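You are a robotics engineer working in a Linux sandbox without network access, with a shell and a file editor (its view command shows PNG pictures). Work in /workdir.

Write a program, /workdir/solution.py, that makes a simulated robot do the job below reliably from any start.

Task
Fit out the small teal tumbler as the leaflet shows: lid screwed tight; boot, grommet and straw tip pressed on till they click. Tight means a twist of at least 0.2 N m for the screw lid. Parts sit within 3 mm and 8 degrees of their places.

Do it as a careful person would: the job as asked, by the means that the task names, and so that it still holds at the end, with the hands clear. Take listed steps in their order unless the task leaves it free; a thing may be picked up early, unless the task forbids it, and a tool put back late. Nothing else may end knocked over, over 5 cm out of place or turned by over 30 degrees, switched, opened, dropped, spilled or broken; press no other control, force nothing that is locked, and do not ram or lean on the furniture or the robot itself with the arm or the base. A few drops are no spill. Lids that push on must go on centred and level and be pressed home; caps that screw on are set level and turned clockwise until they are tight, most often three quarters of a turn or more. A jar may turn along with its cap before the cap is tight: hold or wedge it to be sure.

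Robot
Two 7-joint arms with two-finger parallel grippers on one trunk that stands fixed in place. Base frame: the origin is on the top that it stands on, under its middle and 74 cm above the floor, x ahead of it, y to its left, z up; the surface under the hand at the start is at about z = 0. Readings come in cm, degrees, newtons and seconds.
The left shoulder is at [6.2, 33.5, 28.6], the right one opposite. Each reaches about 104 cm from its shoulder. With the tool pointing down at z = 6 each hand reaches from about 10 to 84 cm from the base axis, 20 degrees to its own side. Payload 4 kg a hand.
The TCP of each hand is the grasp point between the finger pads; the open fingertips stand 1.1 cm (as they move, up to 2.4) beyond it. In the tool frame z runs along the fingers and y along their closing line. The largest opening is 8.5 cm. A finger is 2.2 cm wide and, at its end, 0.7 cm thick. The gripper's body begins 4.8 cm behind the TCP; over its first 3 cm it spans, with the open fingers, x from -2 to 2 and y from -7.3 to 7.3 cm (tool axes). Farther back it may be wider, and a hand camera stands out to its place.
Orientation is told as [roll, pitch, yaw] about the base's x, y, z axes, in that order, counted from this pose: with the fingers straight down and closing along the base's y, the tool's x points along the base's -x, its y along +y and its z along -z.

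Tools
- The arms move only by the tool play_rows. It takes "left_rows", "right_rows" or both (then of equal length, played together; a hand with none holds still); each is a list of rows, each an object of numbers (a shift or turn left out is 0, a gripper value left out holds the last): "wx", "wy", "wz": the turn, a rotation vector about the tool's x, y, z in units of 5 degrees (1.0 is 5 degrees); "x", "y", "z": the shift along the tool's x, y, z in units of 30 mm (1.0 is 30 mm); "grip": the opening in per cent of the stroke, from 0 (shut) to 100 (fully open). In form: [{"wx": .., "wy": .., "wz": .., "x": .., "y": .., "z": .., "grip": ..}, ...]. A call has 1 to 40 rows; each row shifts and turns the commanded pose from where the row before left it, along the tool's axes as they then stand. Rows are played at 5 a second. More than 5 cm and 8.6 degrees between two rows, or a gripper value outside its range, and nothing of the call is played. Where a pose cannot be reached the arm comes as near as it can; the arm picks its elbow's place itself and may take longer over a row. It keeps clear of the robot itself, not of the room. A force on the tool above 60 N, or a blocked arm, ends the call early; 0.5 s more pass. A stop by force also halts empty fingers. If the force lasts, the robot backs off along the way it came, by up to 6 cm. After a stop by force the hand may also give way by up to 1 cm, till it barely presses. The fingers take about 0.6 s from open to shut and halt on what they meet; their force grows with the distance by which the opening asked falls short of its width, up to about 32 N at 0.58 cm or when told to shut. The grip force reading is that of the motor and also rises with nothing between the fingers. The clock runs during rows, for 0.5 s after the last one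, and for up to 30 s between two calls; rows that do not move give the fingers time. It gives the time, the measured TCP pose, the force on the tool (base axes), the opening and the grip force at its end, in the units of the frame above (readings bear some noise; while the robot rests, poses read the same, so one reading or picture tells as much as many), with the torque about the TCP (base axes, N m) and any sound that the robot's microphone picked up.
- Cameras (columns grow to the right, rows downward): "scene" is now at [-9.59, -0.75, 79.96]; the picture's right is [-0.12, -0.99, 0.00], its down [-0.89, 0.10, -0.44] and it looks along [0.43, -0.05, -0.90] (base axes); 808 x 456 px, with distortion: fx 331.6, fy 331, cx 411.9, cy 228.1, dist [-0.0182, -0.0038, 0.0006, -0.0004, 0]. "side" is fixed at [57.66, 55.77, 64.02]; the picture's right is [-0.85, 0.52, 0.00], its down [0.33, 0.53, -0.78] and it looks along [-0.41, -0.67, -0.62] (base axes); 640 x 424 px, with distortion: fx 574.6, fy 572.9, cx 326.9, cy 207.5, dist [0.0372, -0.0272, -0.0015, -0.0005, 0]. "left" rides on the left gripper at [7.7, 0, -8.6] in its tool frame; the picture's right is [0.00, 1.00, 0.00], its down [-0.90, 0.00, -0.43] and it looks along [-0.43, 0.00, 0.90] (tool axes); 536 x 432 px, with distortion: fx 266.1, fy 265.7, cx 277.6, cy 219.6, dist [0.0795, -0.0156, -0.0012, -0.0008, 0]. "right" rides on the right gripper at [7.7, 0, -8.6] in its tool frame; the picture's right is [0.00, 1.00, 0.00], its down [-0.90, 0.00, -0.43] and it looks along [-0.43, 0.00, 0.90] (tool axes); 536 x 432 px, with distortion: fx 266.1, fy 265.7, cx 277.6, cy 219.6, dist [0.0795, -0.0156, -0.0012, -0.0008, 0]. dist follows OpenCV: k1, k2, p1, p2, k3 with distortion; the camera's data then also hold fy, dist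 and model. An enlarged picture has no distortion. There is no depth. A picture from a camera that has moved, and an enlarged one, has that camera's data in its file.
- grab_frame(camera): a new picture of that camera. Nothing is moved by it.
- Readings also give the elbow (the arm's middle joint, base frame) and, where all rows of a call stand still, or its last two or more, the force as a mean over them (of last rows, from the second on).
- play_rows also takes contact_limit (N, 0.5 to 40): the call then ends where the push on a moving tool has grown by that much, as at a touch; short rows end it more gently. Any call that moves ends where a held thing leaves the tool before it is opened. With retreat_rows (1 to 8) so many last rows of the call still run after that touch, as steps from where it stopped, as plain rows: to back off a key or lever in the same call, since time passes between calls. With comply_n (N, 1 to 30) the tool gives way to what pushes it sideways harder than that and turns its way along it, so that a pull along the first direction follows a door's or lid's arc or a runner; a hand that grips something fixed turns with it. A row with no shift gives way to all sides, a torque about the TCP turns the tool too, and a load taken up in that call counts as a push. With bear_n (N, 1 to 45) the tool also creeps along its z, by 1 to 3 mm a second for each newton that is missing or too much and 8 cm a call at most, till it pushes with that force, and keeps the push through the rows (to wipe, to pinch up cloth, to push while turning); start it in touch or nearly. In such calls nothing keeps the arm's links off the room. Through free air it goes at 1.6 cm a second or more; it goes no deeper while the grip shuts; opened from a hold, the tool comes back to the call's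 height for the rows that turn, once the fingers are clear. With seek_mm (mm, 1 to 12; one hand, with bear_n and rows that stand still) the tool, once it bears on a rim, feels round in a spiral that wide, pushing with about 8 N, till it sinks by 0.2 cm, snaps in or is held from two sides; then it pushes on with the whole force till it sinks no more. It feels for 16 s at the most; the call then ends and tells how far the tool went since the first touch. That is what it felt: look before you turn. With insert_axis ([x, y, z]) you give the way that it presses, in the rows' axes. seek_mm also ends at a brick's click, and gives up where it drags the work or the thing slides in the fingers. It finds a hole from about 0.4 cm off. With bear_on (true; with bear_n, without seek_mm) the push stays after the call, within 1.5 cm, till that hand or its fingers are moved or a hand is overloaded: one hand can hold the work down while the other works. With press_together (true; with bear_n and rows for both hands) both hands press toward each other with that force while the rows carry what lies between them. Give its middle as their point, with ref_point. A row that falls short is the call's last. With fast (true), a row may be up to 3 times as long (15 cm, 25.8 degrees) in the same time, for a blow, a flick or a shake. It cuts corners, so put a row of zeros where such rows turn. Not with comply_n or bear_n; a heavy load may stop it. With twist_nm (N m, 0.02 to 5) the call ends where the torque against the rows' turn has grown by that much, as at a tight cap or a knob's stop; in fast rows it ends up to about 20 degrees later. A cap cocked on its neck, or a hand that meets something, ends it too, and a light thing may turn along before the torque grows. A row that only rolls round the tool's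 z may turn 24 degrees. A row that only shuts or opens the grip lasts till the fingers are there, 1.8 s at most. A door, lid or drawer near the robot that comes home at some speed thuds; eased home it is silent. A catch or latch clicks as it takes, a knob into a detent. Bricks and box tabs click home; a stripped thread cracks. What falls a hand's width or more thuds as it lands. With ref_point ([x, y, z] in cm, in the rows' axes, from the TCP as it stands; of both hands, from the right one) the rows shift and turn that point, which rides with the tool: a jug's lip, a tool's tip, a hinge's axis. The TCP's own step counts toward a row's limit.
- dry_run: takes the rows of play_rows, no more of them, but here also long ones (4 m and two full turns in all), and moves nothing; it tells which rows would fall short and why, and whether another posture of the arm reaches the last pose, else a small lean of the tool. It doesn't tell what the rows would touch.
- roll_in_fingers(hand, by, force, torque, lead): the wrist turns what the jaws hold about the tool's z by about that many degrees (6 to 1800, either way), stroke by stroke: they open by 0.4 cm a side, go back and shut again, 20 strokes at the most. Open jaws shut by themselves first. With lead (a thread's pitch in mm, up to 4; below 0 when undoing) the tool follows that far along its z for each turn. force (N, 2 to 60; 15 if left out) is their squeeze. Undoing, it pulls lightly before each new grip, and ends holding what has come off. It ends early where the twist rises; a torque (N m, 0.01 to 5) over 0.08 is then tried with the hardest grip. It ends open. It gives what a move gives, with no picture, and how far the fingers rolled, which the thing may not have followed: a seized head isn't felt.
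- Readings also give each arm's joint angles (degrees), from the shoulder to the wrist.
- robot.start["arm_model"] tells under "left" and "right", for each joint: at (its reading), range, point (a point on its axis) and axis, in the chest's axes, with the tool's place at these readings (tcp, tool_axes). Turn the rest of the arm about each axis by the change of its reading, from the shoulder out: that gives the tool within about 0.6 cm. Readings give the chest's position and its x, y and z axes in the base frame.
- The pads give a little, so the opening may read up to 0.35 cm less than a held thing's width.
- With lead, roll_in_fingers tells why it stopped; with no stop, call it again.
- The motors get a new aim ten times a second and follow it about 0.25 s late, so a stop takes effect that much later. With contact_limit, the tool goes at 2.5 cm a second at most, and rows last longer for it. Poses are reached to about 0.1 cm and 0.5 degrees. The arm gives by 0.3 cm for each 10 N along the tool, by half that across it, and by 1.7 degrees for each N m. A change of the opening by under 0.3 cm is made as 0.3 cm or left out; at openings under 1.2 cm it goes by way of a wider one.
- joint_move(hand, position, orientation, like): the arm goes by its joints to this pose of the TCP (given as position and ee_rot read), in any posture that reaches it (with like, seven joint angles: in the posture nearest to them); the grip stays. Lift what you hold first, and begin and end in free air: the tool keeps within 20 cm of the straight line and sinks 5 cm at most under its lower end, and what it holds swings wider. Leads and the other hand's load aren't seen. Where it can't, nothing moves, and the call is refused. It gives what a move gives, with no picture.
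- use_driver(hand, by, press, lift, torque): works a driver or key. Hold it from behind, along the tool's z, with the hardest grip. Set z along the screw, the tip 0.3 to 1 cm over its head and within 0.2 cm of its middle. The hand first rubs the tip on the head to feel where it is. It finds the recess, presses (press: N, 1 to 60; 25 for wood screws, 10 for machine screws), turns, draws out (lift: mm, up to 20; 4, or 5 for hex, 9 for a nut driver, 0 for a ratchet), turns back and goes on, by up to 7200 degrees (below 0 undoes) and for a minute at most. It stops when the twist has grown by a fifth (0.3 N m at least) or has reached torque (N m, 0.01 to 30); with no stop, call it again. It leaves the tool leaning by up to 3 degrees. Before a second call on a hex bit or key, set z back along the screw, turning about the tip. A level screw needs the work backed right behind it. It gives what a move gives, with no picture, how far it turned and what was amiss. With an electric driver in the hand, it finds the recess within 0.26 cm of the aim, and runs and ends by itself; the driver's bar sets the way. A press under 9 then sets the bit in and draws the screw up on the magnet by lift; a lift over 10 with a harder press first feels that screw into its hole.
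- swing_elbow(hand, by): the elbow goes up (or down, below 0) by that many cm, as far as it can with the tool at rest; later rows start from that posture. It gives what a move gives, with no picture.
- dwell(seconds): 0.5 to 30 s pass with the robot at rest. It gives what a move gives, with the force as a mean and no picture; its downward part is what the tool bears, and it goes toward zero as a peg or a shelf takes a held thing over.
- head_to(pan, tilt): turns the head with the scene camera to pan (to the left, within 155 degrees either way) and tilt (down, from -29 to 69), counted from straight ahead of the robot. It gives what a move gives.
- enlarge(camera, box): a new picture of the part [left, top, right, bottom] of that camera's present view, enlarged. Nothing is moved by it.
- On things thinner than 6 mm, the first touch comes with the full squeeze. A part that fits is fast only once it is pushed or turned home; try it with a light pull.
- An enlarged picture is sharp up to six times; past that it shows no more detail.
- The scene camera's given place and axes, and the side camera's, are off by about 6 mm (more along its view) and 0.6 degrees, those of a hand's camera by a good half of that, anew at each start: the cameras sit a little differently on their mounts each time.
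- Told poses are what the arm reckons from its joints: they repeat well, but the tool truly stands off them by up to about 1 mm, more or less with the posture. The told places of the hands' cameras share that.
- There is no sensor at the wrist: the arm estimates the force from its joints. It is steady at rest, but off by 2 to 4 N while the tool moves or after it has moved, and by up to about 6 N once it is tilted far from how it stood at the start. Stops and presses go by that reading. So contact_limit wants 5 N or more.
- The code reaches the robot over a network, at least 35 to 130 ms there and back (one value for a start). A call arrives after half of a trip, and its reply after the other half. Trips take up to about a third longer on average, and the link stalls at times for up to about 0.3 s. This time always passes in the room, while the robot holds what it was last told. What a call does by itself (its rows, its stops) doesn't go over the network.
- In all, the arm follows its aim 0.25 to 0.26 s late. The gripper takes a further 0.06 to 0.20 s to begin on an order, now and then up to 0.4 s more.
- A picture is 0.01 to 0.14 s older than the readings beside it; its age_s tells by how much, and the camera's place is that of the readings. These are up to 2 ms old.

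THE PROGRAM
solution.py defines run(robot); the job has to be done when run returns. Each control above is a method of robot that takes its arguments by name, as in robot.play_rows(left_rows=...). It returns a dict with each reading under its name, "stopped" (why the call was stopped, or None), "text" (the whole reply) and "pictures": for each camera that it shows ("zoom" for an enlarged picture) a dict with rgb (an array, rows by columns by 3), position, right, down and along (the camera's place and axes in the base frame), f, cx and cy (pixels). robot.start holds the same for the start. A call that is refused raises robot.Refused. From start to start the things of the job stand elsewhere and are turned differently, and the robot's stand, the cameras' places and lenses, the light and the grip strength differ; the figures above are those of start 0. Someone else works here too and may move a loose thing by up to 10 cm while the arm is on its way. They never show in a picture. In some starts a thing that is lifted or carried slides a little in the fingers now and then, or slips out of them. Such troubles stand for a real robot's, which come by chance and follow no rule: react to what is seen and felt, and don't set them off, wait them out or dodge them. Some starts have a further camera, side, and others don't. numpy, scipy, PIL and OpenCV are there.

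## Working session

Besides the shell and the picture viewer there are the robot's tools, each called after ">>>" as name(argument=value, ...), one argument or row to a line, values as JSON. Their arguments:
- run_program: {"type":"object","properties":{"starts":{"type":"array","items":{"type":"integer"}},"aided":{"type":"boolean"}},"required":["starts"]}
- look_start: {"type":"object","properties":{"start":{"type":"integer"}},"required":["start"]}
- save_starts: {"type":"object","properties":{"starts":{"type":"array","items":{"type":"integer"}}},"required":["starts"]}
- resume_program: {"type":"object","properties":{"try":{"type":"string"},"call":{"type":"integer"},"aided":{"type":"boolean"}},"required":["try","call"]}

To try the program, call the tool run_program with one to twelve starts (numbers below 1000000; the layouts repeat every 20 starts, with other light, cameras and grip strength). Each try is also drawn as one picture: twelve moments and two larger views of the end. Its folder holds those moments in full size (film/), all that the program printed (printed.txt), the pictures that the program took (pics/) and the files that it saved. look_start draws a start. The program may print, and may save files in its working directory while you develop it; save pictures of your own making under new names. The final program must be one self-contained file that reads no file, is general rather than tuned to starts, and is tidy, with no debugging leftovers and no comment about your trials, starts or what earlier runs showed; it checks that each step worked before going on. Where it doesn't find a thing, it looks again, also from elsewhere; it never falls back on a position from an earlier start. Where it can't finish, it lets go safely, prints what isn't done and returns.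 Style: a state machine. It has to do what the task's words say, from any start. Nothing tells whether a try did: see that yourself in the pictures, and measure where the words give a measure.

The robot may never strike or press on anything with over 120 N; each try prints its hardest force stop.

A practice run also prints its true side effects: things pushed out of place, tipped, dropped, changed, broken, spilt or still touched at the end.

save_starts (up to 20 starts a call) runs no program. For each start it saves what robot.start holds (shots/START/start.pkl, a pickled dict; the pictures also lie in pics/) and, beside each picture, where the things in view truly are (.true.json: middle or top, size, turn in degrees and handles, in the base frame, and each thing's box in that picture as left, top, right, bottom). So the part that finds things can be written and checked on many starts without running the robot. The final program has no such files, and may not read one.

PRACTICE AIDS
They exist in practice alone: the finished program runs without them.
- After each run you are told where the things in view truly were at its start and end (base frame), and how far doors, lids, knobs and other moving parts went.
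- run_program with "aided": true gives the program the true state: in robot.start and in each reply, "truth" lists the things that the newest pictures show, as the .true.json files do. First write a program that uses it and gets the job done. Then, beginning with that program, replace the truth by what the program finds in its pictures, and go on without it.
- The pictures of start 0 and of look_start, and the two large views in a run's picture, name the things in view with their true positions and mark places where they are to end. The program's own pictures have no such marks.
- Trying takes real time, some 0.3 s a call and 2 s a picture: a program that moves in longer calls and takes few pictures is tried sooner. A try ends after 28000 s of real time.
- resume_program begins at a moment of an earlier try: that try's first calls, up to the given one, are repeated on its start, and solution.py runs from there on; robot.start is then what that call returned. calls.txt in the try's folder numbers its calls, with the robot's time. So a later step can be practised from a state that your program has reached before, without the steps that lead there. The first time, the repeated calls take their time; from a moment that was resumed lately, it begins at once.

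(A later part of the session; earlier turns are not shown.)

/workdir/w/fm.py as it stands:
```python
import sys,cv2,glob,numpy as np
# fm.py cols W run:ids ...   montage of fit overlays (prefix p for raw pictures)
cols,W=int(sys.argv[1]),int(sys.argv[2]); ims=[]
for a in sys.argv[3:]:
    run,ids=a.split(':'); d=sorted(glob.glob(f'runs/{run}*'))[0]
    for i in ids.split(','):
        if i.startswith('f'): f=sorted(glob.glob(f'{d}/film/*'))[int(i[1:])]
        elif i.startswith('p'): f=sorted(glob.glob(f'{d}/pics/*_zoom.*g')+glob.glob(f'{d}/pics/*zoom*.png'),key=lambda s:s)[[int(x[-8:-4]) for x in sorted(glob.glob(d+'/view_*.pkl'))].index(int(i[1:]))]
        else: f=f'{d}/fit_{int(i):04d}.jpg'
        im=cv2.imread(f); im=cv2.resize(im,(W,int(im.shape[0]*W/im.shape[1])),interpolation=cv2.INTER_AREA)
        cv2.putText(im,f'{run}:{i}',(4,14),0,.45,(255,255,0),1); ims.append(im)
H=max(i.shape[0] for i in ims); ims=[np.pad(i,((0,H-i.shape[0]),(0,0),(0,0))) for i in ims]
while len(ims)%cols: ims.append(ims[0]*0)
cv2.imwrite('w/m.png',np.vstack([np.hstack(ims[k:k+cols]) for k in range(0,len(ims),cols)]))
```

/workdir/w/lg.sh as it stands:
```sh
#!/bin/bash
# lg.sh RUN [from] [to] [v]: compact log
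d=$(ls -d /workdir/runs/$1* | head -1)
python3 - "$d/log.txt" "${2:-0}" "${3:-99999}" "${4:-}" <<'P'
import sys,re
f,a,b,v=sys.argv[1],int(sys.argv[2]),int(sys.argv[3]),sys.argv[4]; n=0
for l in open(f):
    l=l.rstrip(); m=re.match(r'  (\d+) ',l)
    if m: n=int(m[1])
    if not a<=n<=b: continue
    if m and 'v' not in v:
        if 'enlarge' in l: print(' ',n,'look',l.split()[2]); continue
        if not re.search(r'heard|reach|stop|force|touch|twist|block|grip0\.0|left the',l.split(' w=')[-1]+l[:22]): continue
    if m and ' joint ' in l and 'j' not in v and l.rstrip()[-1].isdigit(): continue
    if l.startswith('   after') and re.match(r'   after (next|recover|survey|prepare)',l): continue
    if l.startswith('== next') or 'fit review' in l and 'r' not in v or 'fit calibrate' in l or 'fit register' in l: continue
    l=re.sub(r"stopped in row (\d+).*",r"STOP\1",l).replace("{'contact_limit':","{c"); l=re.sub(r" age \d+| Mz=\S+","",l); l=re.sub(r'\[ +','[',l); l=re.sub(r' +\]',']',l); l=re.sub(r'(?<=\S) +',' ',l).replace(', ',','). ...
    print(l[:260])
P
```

View /workdir/w/m.png

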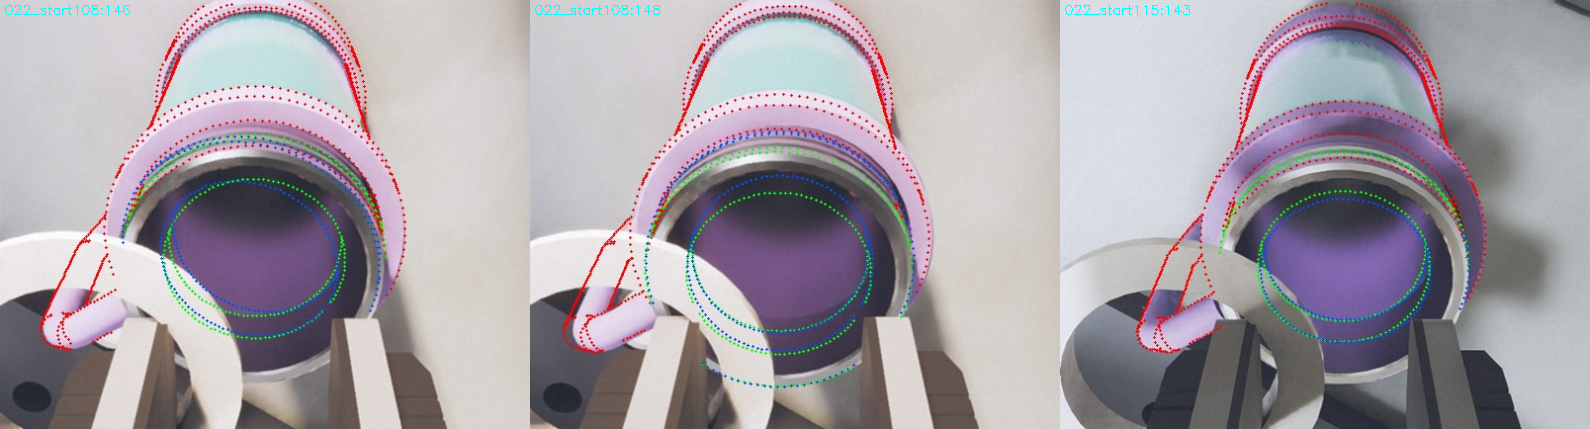

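```bash
cd /workdir; w/lg.sh 022_start108 126 130 v | grep -E "^  [0-9]"; w/lg.sh 022_start108 140 160 vj | grep -E "^  [0-9]|look_for.*seal"; echo; w/lg.sh 022_start115 137 150 vj| grep -E "^  [0-9]"; for s in 101 103 104 116; do grep -A9 "== insert seal" runs/022_start$s/log.txt | grep -E "grip" | cut -c1-170; done
```

```text
  126 enlarge right [153,170,331,314]
  127 r n2 t=210.7 p=[25.56,26.77,7.21] r=[0.0,0.0,-124.0] F=[-1.2,-0.7,-0.7] w=2.48 T[23.7,27.8,2.9]/0 T[22.8,0.6,6.8]/0
  128 r n5 t=212.3 p=[25.55,26.73,5.29] r=[0.0,0.0,-124.0] F=[-0.1,-1.3,-0.7] w=2.48 T[23.7,27.8,2.9]/0 T[22.8,0.6,6.8]/0 {c 7}
  129 r grip0.0 t=213.5 p=[25.55,26.72,5.28] r=[0.0,0.0,-124.0] F=[0.0,-1.3,-0.6] w=1.12 T[23.7,27.8,3.1]/4 T[22.8,0.6,6.8]/0
  130 r n9 t=215.9 p=[25.52,26.7,9.28] r=[0.0,0.0,-124.0] F=[-0.1,-1.1,-1.7] w=1.12 T[23.7,27.8,7.1]/4 T[22.8,0.6,6.8]/0 {c 15}
  140 r n2 t=227.1 p=[24.58,1.17,16.29] r=[3.9,1.7,-75.1] F=[-0.1,-0.9,-0.4] w=1.07 T[22.7,0.7,13.9]/0 T[22.8,0.6,6.8]/0
  141 r n9 t=229.6 p=[24.61,1.17,15.25] r=[3.8,1.7,-75.1] F=[0.3,0.4,0.2] w=1.07 T[22.8,0.7,12.9]/0 T[22.8,0.6,6.8]/0 {c 6.0} STOP9
  142 r n3 t=230.8 p=[24.62,1.17,15.25] r=[3.8,1.7,-75.1] F=[-0.5,0.3,1.0] w=1.07 T[22.8,0.7,12.9]/0 T[22.8,0.6,6.8]/0 {c 6.0} STOP3
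  143 r grip2.5 t=231.8 p=[24.68,1.22,15.39] r=[3.9,1.8,-75.1] F=[0.9,1.1,1.7] w=2.48 T[22.3,0.6,13.0]/2 T[22.5,0.6,6.9]/2
  144 r n5 t=233.4 p=[24.61,1.19,19.26] r=[3.9,1.7,-75.1] F=[-0.3,-0.6,-0.9] w=2.48 T[22.1,0.5,16.9]/1 T[22.8,0.6,6.8]/0
  145 r joint t=235.0 p=[22.88,0.77,18.35] r=[0.0,0.0,-60.0] F=[0.0,-0.3,-3.0] w=2.48 T[20.5,-0.7,16.2]/4 T[22.8,0.6,6.8]/0
  146 enlarge right [186,145,364,289]
  147 r joint t=236.4 p=[22.9,0.87,18.33] r=[0.0,0.0,-60.0] F=[-0.9,-0.3,-1.8] w=2.48 T[20.5,-0.6,16.2]/4 T[22.8,0.6,6.8]/0
  148 enlarge right [185,146,364,289]
  149 r joint t=239.3 p=[38.75,-14.05,28.52] r=[1.4,0.1,-103.8] F=[-0.7,1.1,-1.7] w=2.48 T[36.1,-13.5,26.3]/3 T[22.8,0.6,6.8]/0
  150 r joint t=241.7 p=[41.04,-32.49,38.45] r=[1.0,0.4,-143.9] F=[-0.3,0.0,-0.6] w=2.48 T[39.3,-30.3,36.2]/3 T[22.8,0.6,6.8]/0
  151 r joint t=244.2 p=[33.99,-44.99,46.97] r=[0.1,-0.1,-179.9] F=[-1.6,0.2,-1.4] w=2.48 T[33.8,-42.2,44.8]/4 T[22.8,0.6,6.8]/0
  152 head_to
  153 grab_frame scene
  154 enlarge scene [125,0,780,369]
  155 enlarge scene [242,149,492,290]
  156 enlarge scene [412,177,685,331]
     look_for 0.32 seal at [32.47 -20.26 2.18] err [-1.33 21.94 -42.62] tilt 10.5/4
     look_for 0.09 seal at [24.09 -3.08 1.55] err [-9.71 39.12 -43.25] tilt 155.0/4
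  157 l joint t=260.1 p=[41.5,31.82,37.97] r=[-0.3,1.8,132.0] F=[0.4,0.0,2.7] w=7.33 T[33.8,-42.2,44.8]/4 T[22.8,0.6,6.8]/0
  158 l joint t=262.7 p=[38.89,13.54,27.57] r=[-1.1,1.1,82.0] F=[1.1,0.0,2.2] w=7.33 T[33.8,-42.2,44.8]/4 T[22.8,0.6,6.8]/0
  159 l joint t=265.3 p=[23.96,0.03,16.97] r=[0.1,-0.1,30.1] F=[-0.5,0.4,2.1] w=7.33 T[33.8,-42.2,44.8]/4 T[22.8,0.6,6.8]/0
  160 enlarge left [123,43,406,271]
     look_for 0.13 seal at [21.84 0.62 1.26] err [-11.96 42.82 -43.54] tilt 29.5/4

  137 r n2 t=222.5 p=[25.02,2.82,16.26] r=[2.9,-0.2,-60.1] F=[-0.5,0.4,1.5] w=1.12 T[23.4,1.8,13.9]/0 T[23.5,1.8,6.8]/0
  138 r n9 t=225.0 p=[24.98,2.89,15.3] r=[3.0,-0.2,-60.1] F=[-0.4,0.3,1.4] w=1.12 T[23.4,1.9,13.0]/0 T[23.5,1.8,6.8]/0 {c 6.0} STOP9
  139 r n4 t=226.4 p=[25.01,2.91,15.29] r=[2.9,-0.2,-60.1] F=[-0.3,0.0,2.0] w=1.12 T[23.4,1.9,12.9]/0 T[23.5,1.8,6.8]/0 {c 6.0} STOP4
  140 r grip2.5 t=227.4 p=[25.07,2.93,15.45] r=[3.0,-0.2,-60.1] F=[0.7,1.2,2.0] w=2.52 T[22.9,1.6,13.0]/2 T[23.2,1.7,6.9]/2
  141 r n5 t=229.0 p=[24.98,2.91,19.31] r=[2.9,-0.2,-60.1] F=[-0.8,0.2,0.3] w=2.55 T[22.8,1.6,16.9]/1 T[23.5,1.8,6.8]/0
  142 r joint t=230.1 p=[23.27,1.79,18.35] r=[-0.1,0.0,-60.0] F=[-0.3,2.2,1.8] w=2.55 T[20.9,0.4,16.1]/2 T[23.5,1.8,6.8]/0
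  143 enlarge right [184,144,362,287]
  144 r joint t=233.0 p=[23.2,1.94,18.33] r=[-0.2,0.0,-90.0] F=[-0.6,0.3,1.0] w=2.55 T[20.5,1.9,16.1]/2 T[23.5,1.8,6.8]/0
  145 enlarge right [188,143,366,287]
  146 r joint t=236.1 p=[38.62,-12.02,28.65] r=[-1.0,2.1,-121.6] F=[-0.2,1.0,0.5] w=2.55 T[36.3,-10.6,26.4]/4 T[23.5,1.8,6.8]/0
  147 r joint t=238.9 p=[41.61,-30.97,38.62] r=[-0.9,2.3,-151.8] F=[-0.9,0.9,0.5] w=2.52 T[40.4,-28.5,36.4]/4 T[23.5,1.8,6.8]/0
  148 r joint t=241.6 p=[33.97,-45.03,47.04] r=[-0.1,0.2,179.8] F=[0.9,1.2,1.3] w=2.55 T[33.9,-42.3,44.8]/2 T[23.5,1.8,6.8]/0
  149 head_to
  150 grab_frame scene
  182 r grip2.5 t=272.8 p=[27.29, 5.59, 15.37] r=[1.8, 0.9, -89.0] F=[0.6, -0.2, 0.0] Mz=0.1 w=2.52 T[25.4, 5.6, 12.9]/0 T[25.4, 5.5, 6.8]/0  
  153 r grip2.5 t=237.2 p=[19.7, -2.64, 15.3] r=[5.0, 0.5, -30.4] F=[1.9, -1.4, 0.6] Mz=-0.03 w=2.52 T[18.8, -4.2, 12.9]/0 T[18.9, -4.3, 6.8]/0  
  146 l grip2.5 t=232.2 p=[22.27, -11.81, 15.3] r=[2.9, 2.2, 120.1] F=[-0.3, -1.2, -0.5] Mz=-0.04 w=2.49 T[24.0, -10.8, 12.9]/0 T[24.0, -10.7, 6.8]/0  
  208 r grip2.5 t=313.0 p=[26.63, -2.45, 15.41] r=[0.1, 0.1, -60.2] F=[1.3, 0.5, 2.3] Mz=0.04 w=2.51 T[24.4, -3.7, 13.0]/1 T[24.6, -3.7, 6.8]/2  
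```

```bash
cd /workdir; w/lg.sh 022_start104 248 254;  w/lg.sh 022_start108 313 319; w/lg.sh 022_start115 305 362 | grep -vE "look_for.*(straw|daisy|tip)|scene"; python3 w/fm.py 3 530 022_start104:254,268 022_start108:319,337 022_start115:344,361
```

```text
  249 look right
     fit see_cup score 0.60 shown 0.42 step [-0.31 -0.01 0.] [-0. 0. 2.88]
     fit <genexpr>:lid score 0.70 shown 1.00 step [0.02 -0.05 -0.01] [0.15 0.18 -0.]
     fit <genexpr>:lid score 0.69 shown 1.00 step [0.02 -0.05 -0.02] [0.22 0.22 0.]
   after check cpu 0.5: lid at [23.69 -10.97 12.85] err [-0.11 -0.07 0.05] tilt 0.0/0
== inspect grommet [249]
  254 look right
     look_for 0.74 grommet at [25.58 -19.91 0.8] err [-0.12 -0.01 -0.] tilt 0.0/0
     fit settled:grommet score 0.39 shown 1.00 step [-0.02 0.17 -0.] [0. 0. 0.]
     fit settled:grommet score 0.81 shown 1.00 step [-0. 0. 0.] [-0. 0. 0.]
   after inspect cpu 2.4: grommet at [25.59 -19.92 0.77] err [-0.11 -0.02 -0.03] tilt 0.0/0
== pick grommet [254]
   after pick cpu 0.1: grommet at [25.59 -19.92 0.77] err [-0.11 -0.02 -0.03] tilt 0.0/0
!! grommet: no hand can take it
== recover grommet [254]
  314 look left
     fit see_cup score 0.62 shown 0.44 step [-0.11 0.08 -0.] [-0.02 0. -1.17]
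     fit <genexpr>:lid score 0.84 shown 1.00 step [0.08 -0.02 0.14] [-0.27 0.43 -0.21]
     fit <genexpr>:lid score 0.84 shown 1.00 step [0.09 -0.02 0.13] [-0.39 0.43 -0.]
   after check cpu 0.5: lid at [22.72 0.79 12.85] err [-0.08 0.09 0.05] tilt 0.0/0
== inspect grommet [314]
  319 look left
     look_for 0.78 grommet at [22.52 -9.78 0.97] err [-0.08 0.02 -0.03] tilt 51.2/51
     fit settled:grommet score 0.33 shown 1.00 step [0.08 -0.1 -0.] [-0.25 0.8 -1.]
     fit settled:grommet score 0.79 shown 0.86 step [0. 0. 0.] [0.04 -0.02 0.02]
   after inspect cpu 2.1: grommet at [22.53 -9.78 0.95] err [-0.07 0.02 -0.05] tilt 51.2/51
== pick grommet [319]
   after pick cpu 0.1: grommet at [22.53 -9.78 0.95] err [-0.07 0.02 -0.05] tilt 51.2/51
!! grommet: no hand can take it
== recover grommet [319]
  311 look right
     fit onto_lid:lid score 0.75 shown 1.00 step [0. 0.05 -0.02] [-0.01 -0.05 -0.]
  316 l grip0.0 t=559.0 p=[24.04,1.3,6.06] r=[0.1,-55.0,160.0] F=[2.0,1.4,-1.1] w=5.71 T[23.3,1.6,12.9]/0 T[23.4,1.6,6.8]/0
  317 r grip0.0 t=560.5 p=[23.33,1.57,14.45] r=[-0.1,0.2,-180.0] F=[0.2,2.3,2.8] w=5.96 T[23.3,1.6,12.9]/0 T[23.3,1.6,6.8]/0
  318 r n18 t=562.0 p=[23.33,1.57,14.44] r=[-0.2,0.1,175.4] F=[-0.6,-0.1,2.4] w=5.96 T[23.3,1.6,12.9]/0 T[23.3,1.6,6.8]/0 {twist_nm: 0.3} STOP3
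  319 r n6 t=564.3 p=[23.31,1.57,14.43] r=[-0.1,0.2,164.3] F=[-0.6,1.3,4.1] w=5.96 T[23.3,1.6,12.8]/0 T[23.3,1.6,6.8]/0 {twist_nm: 0.45}
   after tighten cpu 1.1: lid at [23.32 1.57 12.85] err [0.02 -0.03 0.05] tilt 0.0/0
== check lid [332]
  336 look left
     fit see_cup score 0.65 shown 0.54 step [0.23 -0.22 0.] [-0. 0.01 0.96]
     fit <genexpr>:lid score 0.67 shown 1.00 step [-0.09 0.03 0.16] [-0.63 -0.31 0.11]
     fit <genexpr>:lid score 0.75 shown 1.00 step [-0.14 0.12 0.02] [-0.08 -0.19 -0.]
   after check cpu 0.5: lid at [23.58 1.37 12.85] err [0.28 -0.23 0.05] tilt 0.0/0
== inspect grommet [336]
  341 look left
     look_for 0.61 grommet at [23.05 -6.24 1.09] err [0.15 -0.54 0.29] tilt 0.0/180
     fit settled:grommet score 0.62 shown 1.00 step [0. 0.01 0.] [-0. -0. 0.]
   after inspect cpu 2.0: grommet at [23.06 -6.11 0.77] err [0.16 -0.41 -0.03] tilt 0.0/180
== pick grommet [341]
  344 look left
     fit pick:grommet score 0.41 shown 1.00 step [-0.16 -0.4 0.] [0. -0. -0.]
   after pick cpu 0.3: grommet at [23.06 -6.11 0.77] err [0.16 -0.41 -0.03] tilt 0.0/180
!! grommet: it has moved
== recover grommet [344]
== survey grommet [346]
     look_for 0.65 grommet at [22.42 -5.74 0.77] err [-0.48 -0.04 -0.03] tilt 0.0/180
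     fit settled:tip score 0.83 shown 1.00 step [0. -0. 0.] [0. -0. -0.]
     fit settled:tip score 0.84 shown 1.00 step [-0. -0. -0.] [0. -0. -0.]
     fit settled:straw score 0.73 shown 0.90 step [0.19 -0.1 0.] [0. 0. 0.]
     fit settled:daisy score 0.73 shown 1.00 step [-0. 0. 0.] [-0. -0. -0.09]
     fit settled:daisy score 0.74 shown 1.00 step [-0. 0. 0.] [-0. -0. -0.11]
     fit settled:grommet score 0.67 shown 1.00 step [0. 0. 0.] [-0. -0. 0.]
== inspect grommet [356]
  361 look right
     look_for 0.00 grommet at [19.83 -6.22 1.1] err [-3.07 -0.52 0.3] tilt 90.0/180
     look_for 0.28 grommet at [18.81 -7.31 2.74] err [-4.09 -1.61 1.94] tilt 55.6/180
   after inspect cpu 2.6: grommet: none
!! grommet: it is not where it was seen
== recover grommet [361]
```

View /workdir/w/m.png

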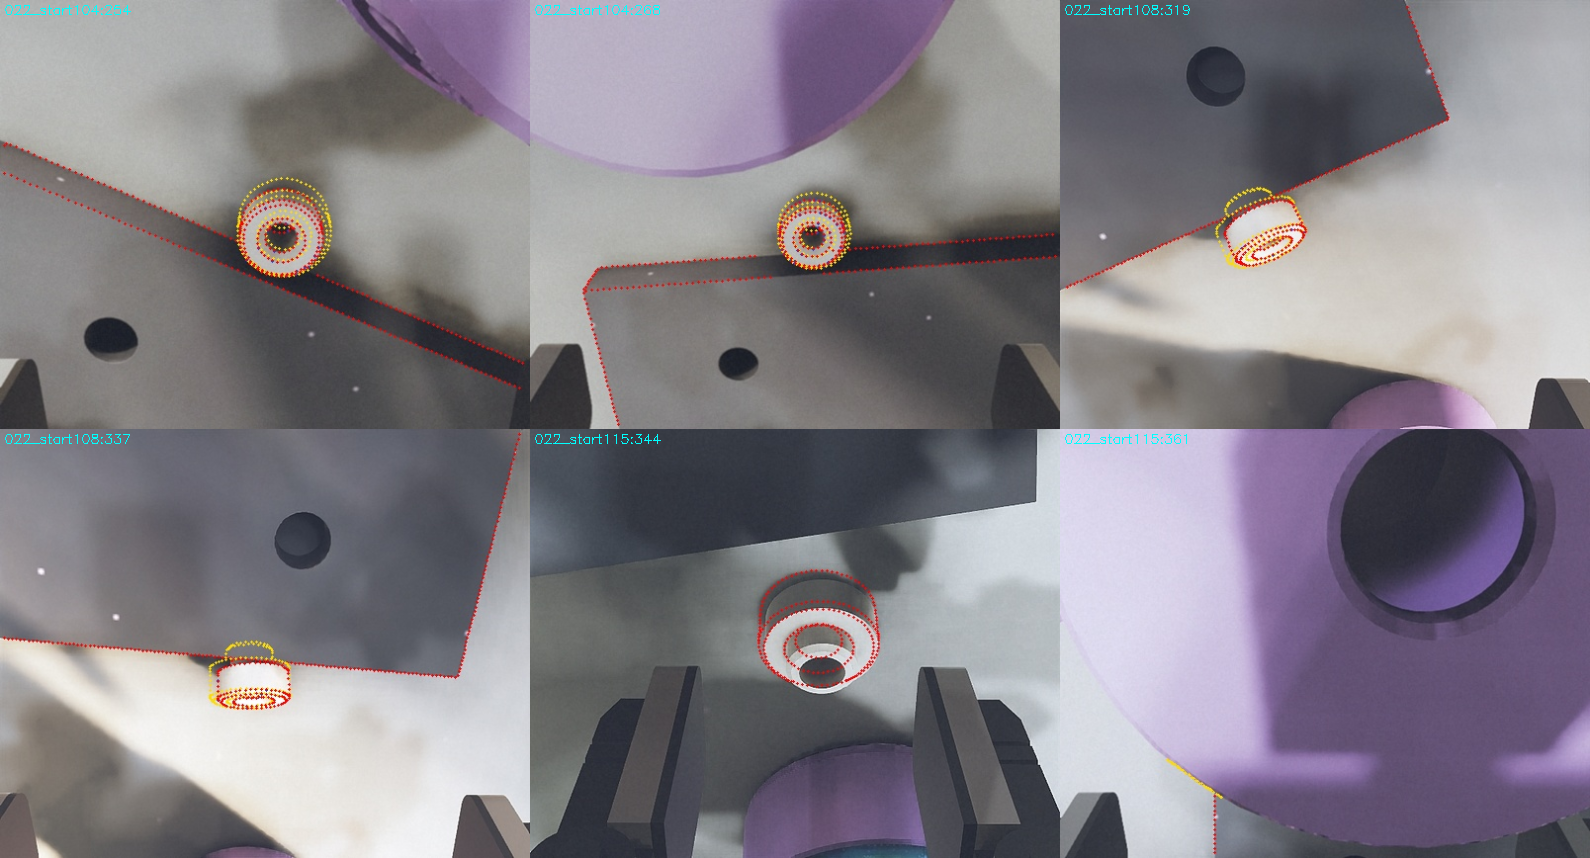

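```bash
cd /workdir; grep -E "^  99 " runs/022_start111/log.txt; sed -n '99,101p' runs/022_start111/calls.txt | cut -c1-400; w/lg.sh 022_start115 490 522 vj | grep -vE "look_for.*(straw|daisy|tip)|scene|settled"| cut -c1-200; w/lg.sh 022_start111 108 115 | grep -v settled; tail -12 runs/022_start105/log.txt | cut -c1-200 | head -5
```

```text
  99 l n10 t=164.9 p=[24.66, 9.41, 14.18] r=[0.0, -0.1, 72.0] F=[-1.0, 2.3, -1.5] Mz=-0.14 w=2.02 T[16.4, -0.9, 4.5]/151 T[23.3, -6.4, 6.8]/0 {'contact_limit': 15} stopped in row 10 (left hand): the held thing left the tool; the commanded pose is now the measured one
99 164.9 s play_rows
100 166.1 s play_rows
101 167.2 s play_rows
     look_for 0.40 grommet at [19.28 -1.39 0.77] err [-3.62 4.31 -0.03] tilt 1.5/180
     look_for 0.47 grommet at [19.27 -1.66 0.96] err [-3.63 4.04 0.16] tilt 51.0/180
== inspect grommet [491]
  492 l joint t=978.5 p=[40.7,31.53,38.15] r=[-0.8,-0.1,134.2] F=[-1.0,0.6,-0.3] w=8.51 T[22.9,-5.7,0.8]/180 T[23.3,1.6,6.8]/0
  493 l joint t=981.2 p=[37.15,12.42,28.21] r=[-1.2,-1.2,84.1] F=[-0.3,1.1,0.7] w=8.51 T[22.9,-5.7,0.8]/180 T[23.3,1.6,6.8]/0
  494 l joint t=983.7 p=[19.28,-1.64,18.17] r=[0.1,-0.3,30.0] F=[-0.5,0.8,1.6] w=8.51 T[22.9,-5.7,0.8]/180 T[23.3,1.6,6.8]/0
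  495 l grip8.5 t=984.6 p=[19.27,-1.64,18.16] r=[0.0,-0.2,30.1] F=[-0.6,0.8,1.5] w=8.51 T[22.9,-5.7,0.8]/180 T[23.3,1.6,6.8]/0
  496 enlarge left [183,99,361,243]
     look_for 0.26 grommet at [22.22 -1.02 1.21] err [-0.68 4.68 0.41] tilt 98.4/180
     look_for 0.65 grommet at [22.92 -5.95 0.85] err [0.02 -0.25 0.05] tilt 179.1/180
   after inspect cpu 4.8: grommet at [22.95 -5.95 0.77] err [0.05 -0.25 -0.03] tilt 180.0/180
== pick grommet [496]
  497 l joint t=992.3 p=[37.22,12.21,28.31] r=[-1.3,-1.0,84.0] F=[-1.2,0.1,0.7] w=8.51 T[22.9,-5.7,0.8]/180 T[23.3,1.6,6.8]/0
  498 l joint t=994.9 p=[40.8,31.35,38.24] r=[-0.9,-0.1,134.1] F=[-1.0,-0.5,-0.3] w=8.51 T[22.9,-5.7,0.8]/180 T[23.3,1.6,6.8]/0
  499 l joint t=997.4 p=[33.96,44.98,46.96] r=[-0.1,-0.1,180.0] F=[-1.7,0.0,-0.3] w=8.51 T[22.9,-5.7,0.8]/180 T[23.3,1.6,6.8]/0
  500 r grip2.7 t=998.6 p=[33.96,-44.99,47.01] r=[-0.2,0.1,-179.8] F=[0.5,1.1,2.8] w=2.69 T[22.9,-5.7,0.8]/180 T[23.3,1.6,6.8]/0
  501 r joint t=1001.5 p=[42.29,-25.58,34.08] r=[-22.8,-2.1,173.1] F=[1.0,0.6,3.1] w=2.69 T[22.9,-5.7,0.8]/180 T[23.3,1.6,6.8]/0
  502 r joint t=1004.2 p=[36.23,-7.47,20.05] r=[-22.8,-22.1,152.9] F=[0.3,-0.8,2.7] w=2.69 T[22.9,-5.7,0.8]/180 T[23.3,1.6,6.8]/0
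  503 r joint t=1007.0 p=[23.46,-6.9,5.34] r=[0.0,-14.8,120.1] F=[-1.0,2.1,1.5] w=2.69 T[22.9,-5.7,0.8]/180 T[23.3,1.6,6.8]/0
  504 enlarge right [186,163,364,307]
     fit pick:grommet score 0.51 shown 1.00 step [-0.03 0.11 -0.] [0. 0. 0.]
  505 r n2 t=1008.3 p=[23.48,-6.77,5.38] r=[0.0,-14.9,120.2] F=[-0.2,1.0,1.2] w=2.69 T[22.9,-5.7,0.8]/180 T[23.3,1.6,6.8]/0
  506 r n6 t=1010.1 p=[23.17,-6.32,3.3] r=[0.1,-14.8,120.2] F=[-0.6,0.7,3.4] w=2.69 T[22.9,-5.7,0.8]/180 T[23.3,1.6,6.8]/0 {c 7}
  507 r grip0.0 t=1011.4 p=[23.23,-6.31,3.38] r=[0.0,-14.8,120.2] F=[0.4,1.3,5.0] w=0.92 T[22.8,-5.8,0.8]/178 T[23.3,1.6,6.8]/0
  508 r n9 t=1013.8 p=[23.19,-6.34,7.27] r=[0.0,-14.9,120.2] F=[0.1,-0.3,1.6] w=0.92 T[22.7,-5.8,4.7]/178 T[23.3,1.6,6.8]/0 {c 15}
   after pick cpu 0.4: grommet at [22.95 -5.85 4.73] err [0.25 -0.05 0.03] tilt 179.9/178
== hand_over grommet [508]
  509 enlarge right [185,184,364,328]
     fit <genexpr> score 0.60 shown 0.67 step [0.08 0.05 0.] [-0.66 -0.54 2.75]
     fit <genexpr> score 0.72 shown 0.68 step [-0.08 0.05 0.25] [1.53 -2.99 1.25]
  510 r joint t=1019.2 p=[25.66,-7.22,10.33] r=[4.9,-11.9,117.9] F=[-0.1,1.2,0.7] w=0.92 T[25.1,-6.9,7.7]/176 T[23.3,1.6,6.8]/0
  511 r joint t=1021.6 p=[26.7,-6.62,18.89] r=[4.4,-11.1,117.8] F=[-0.7,0.2,1.7] w=0.92 T[26.1,-6.3,16.2]/176 T[23.3,1.6,6.8]/0
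  512 r joint t=1024.2 p=[23.21,-6.34,31.32] r=[0.1,-14.7,120.0] F=[0.4,0.4,1.2] w=0.92 T[22.7,-5.9,28.7]/178 T[23.3,1.6,6.8]/0
  513 r joint t=1027.1 p=[27.3,-4.74,23.18] r=[17.5,-22.3,96.4] F=[-1.3,0.9,1.5] w=0.92 T[26.3,-3.9,20.8]/163 T[23.3,1.6,6.8]/0
  514 r joint t=1029.7 p=[30.05,-2.56,22.38] r=[37.3,-31.2,68.9] F=[0.2,1.0,2.0] w=0.92 T[28.8,-0.9,20.6]/143 T[23.3,1.6,6.8]/0
  515 r joint t=1032.4 p=[34.06,-1.02,30.29] r=[58.2,-37.4,39.0] F=[0.4,0.0,1.2] w=0.92 T[33.2,1.3,29.3]/125 T[23.3,1.6,6.8]/0
  516 r joint t=1035.0 p=[37.1,-2.75,43.27] r=[76.8,-41.0,12.5] F=[1.2,-1.4,2.1] w=0.92 T[36.8,-0.1,42.9]/110 T[23.3,1.6,6.8]/0
  517 r joint t=1037.9 p=[36.05,-4.57,54.91] r=[87.6,-41.8,-6.1] F=[0.4,-1.0,3.7] w=0.92 T[36.3,-1.9,54.9]/102 T[23.3,1.6,6.8]/0
  518 r joint t=1040.3 p=[38.39,-6.87,46.12] r=[96.4,-43.6,-13.3] F=[1.0,-1.1,6.4] w=0.92 T[38.7,-4.2,46.5]/96 T[23.3,1.6,6.8]/0
  519 r joint t=1042.7 p=[36.04,-4.51,30.88] r=[87.8,-41.8,-6.1] F=[1.1,-0.8,5.0] w=0.92 T[36.3,-1.8,31.0]/102 T[23.3,1.6,6.8]/0
  520 l grip3.5 t=1043.9 p=[33.98,44.96,46.94] r=[0.0,-0.2,179.9] F=[-1.5,-0.3,-0.1] w=3.56 T[36.4,-1.8,31.0]/102 T[23.3,1.6,6.8]/0
  521 l joint t=1046.9 p=[33.67,21.58,38.49] r=[70.1,-6.1,163.1] F=[0.9,2.6,-1.6] w=3.56 T[36.4,-1.8,31.0]/102 T[23.3,1.6,6.8]/0
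   after hand_over cpu 3.0: grommet at [36.44 -1.72 30.82] err [0.04 0.08 -0.18] tilt 100.5/102
!! grommet: joint_move was refused: it found no way there; nothing moved
== give_up grommet [521]
== recover grommet [521]
  522 l grip5.4 t=1048.0 p=[33.65,21.56,38.48] r=[70.0,-6.0,163.2] F=[1.0,2.5,-1.5] w=5.35 T[36.4,-1.8,31.0]/102 T[23.3,1.6,6.8]/0
== lay_down grommet [522]
  108 look scene
  109 look scene
     look_for 0.57 handle at [11.65 -0.61 3.28] err [-1.75 0.09 -0.02] tilt 9.6/180
     look_for 0.85 seal at [23.76 17.93 2.28] err [0.16 0.13 -0.62] tilt 2.0/0
     look_for 0.85 lid at [34.44 -19.82 2.91] err [0.54 -0.22 0.11] tilt 0.1/0
     look_for 0.54 grommet at [24.59 -15.78 0.75] err [0.49 -0.18 -0.15] tilt 0.0/51
     look_for 0.85 straw at [31.01 -31.97 8.98] err [0.81 -0.47 -0.12] tilt 1.4/0
     look_for 0.72 daisy at [20.67 -25.76 3.18] err [0.57 -0.46 -0.02] tilt 5.8/0
     look_for 0.82 tip at [19.84 -31.29 3.91] err [0.64 -0.59 0.01] tilt 0.0/0
     look_for 0.72 grommet at [24.57 -15.96 0.92] err [0.47 -0.36 0.02] tilt 51.5/51
== inspect handle [109]
  115 look left
     look_for 0.78 handle at [13.37 -0.88 3.57] err [-0.03 -0.18 0.27] tilt 179.5/180
   after inspect cpu 4.3: handle at [13.3 -0.86 3.33] err [-0.1 -0.16 0.03] tilt 180.0/180
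== pick handle [115]
   after pick cpu 0.1: handle at [13.3 -0.86 3.33] err [-0.1 -0.16 0.03] tilt 180.0/180
!! handle: no hand can take it
== recover handle [115]
  258 l joint t=457.0 p=[33.99, -2.56, 12.38] r=[0.0, -0.1, 44.7] F=[0.4, -0.7, 0.3] Mz=0.12 w=6.13 T[34.6, -2.5, 8.1]/19 T[23.7, -3.1, 6.8]/0  
  259 l n23 t=461.2 p=[33.95, -2.48, 8.61] r=[0.0, -0.2, 44.7] F=[-0.2, -0.4, 2.9] Mz=0.24 w=6.13 T[34.6, -2.5, 4.3]/19 T[23.7, -3.1, 6.8]/0 {'contact_limit': 6} stopped in row 18 (left hand): the for
  260 l grip7.7 t=462.4 p=[33.98, -2.55, 8.59] r=[0.1, -0.2, 44.7] F=[0.0, -0.7, 1.4] Mz=0.13 w=7.75 T[34.2, -2.3, 4.0]/13 T[23.7, -3.1, 6.8]/0  
  261 l n5 t=464.0 p=[33.92, -2.53, 13.61] r=[0.0, -0.2, 44.8] F=[0.6, -0.7, -0.2] Mz=0.13 w=7.75 T[32.7, -2.3, 0.7]/36 T[23.7, -3.1, 6.8]/0  
   after lay_down cpu 0.1: handle at [35.24 -2.13  4.49] err [2.54 0.17 3.79] tilt 0.4/36 age 0
```

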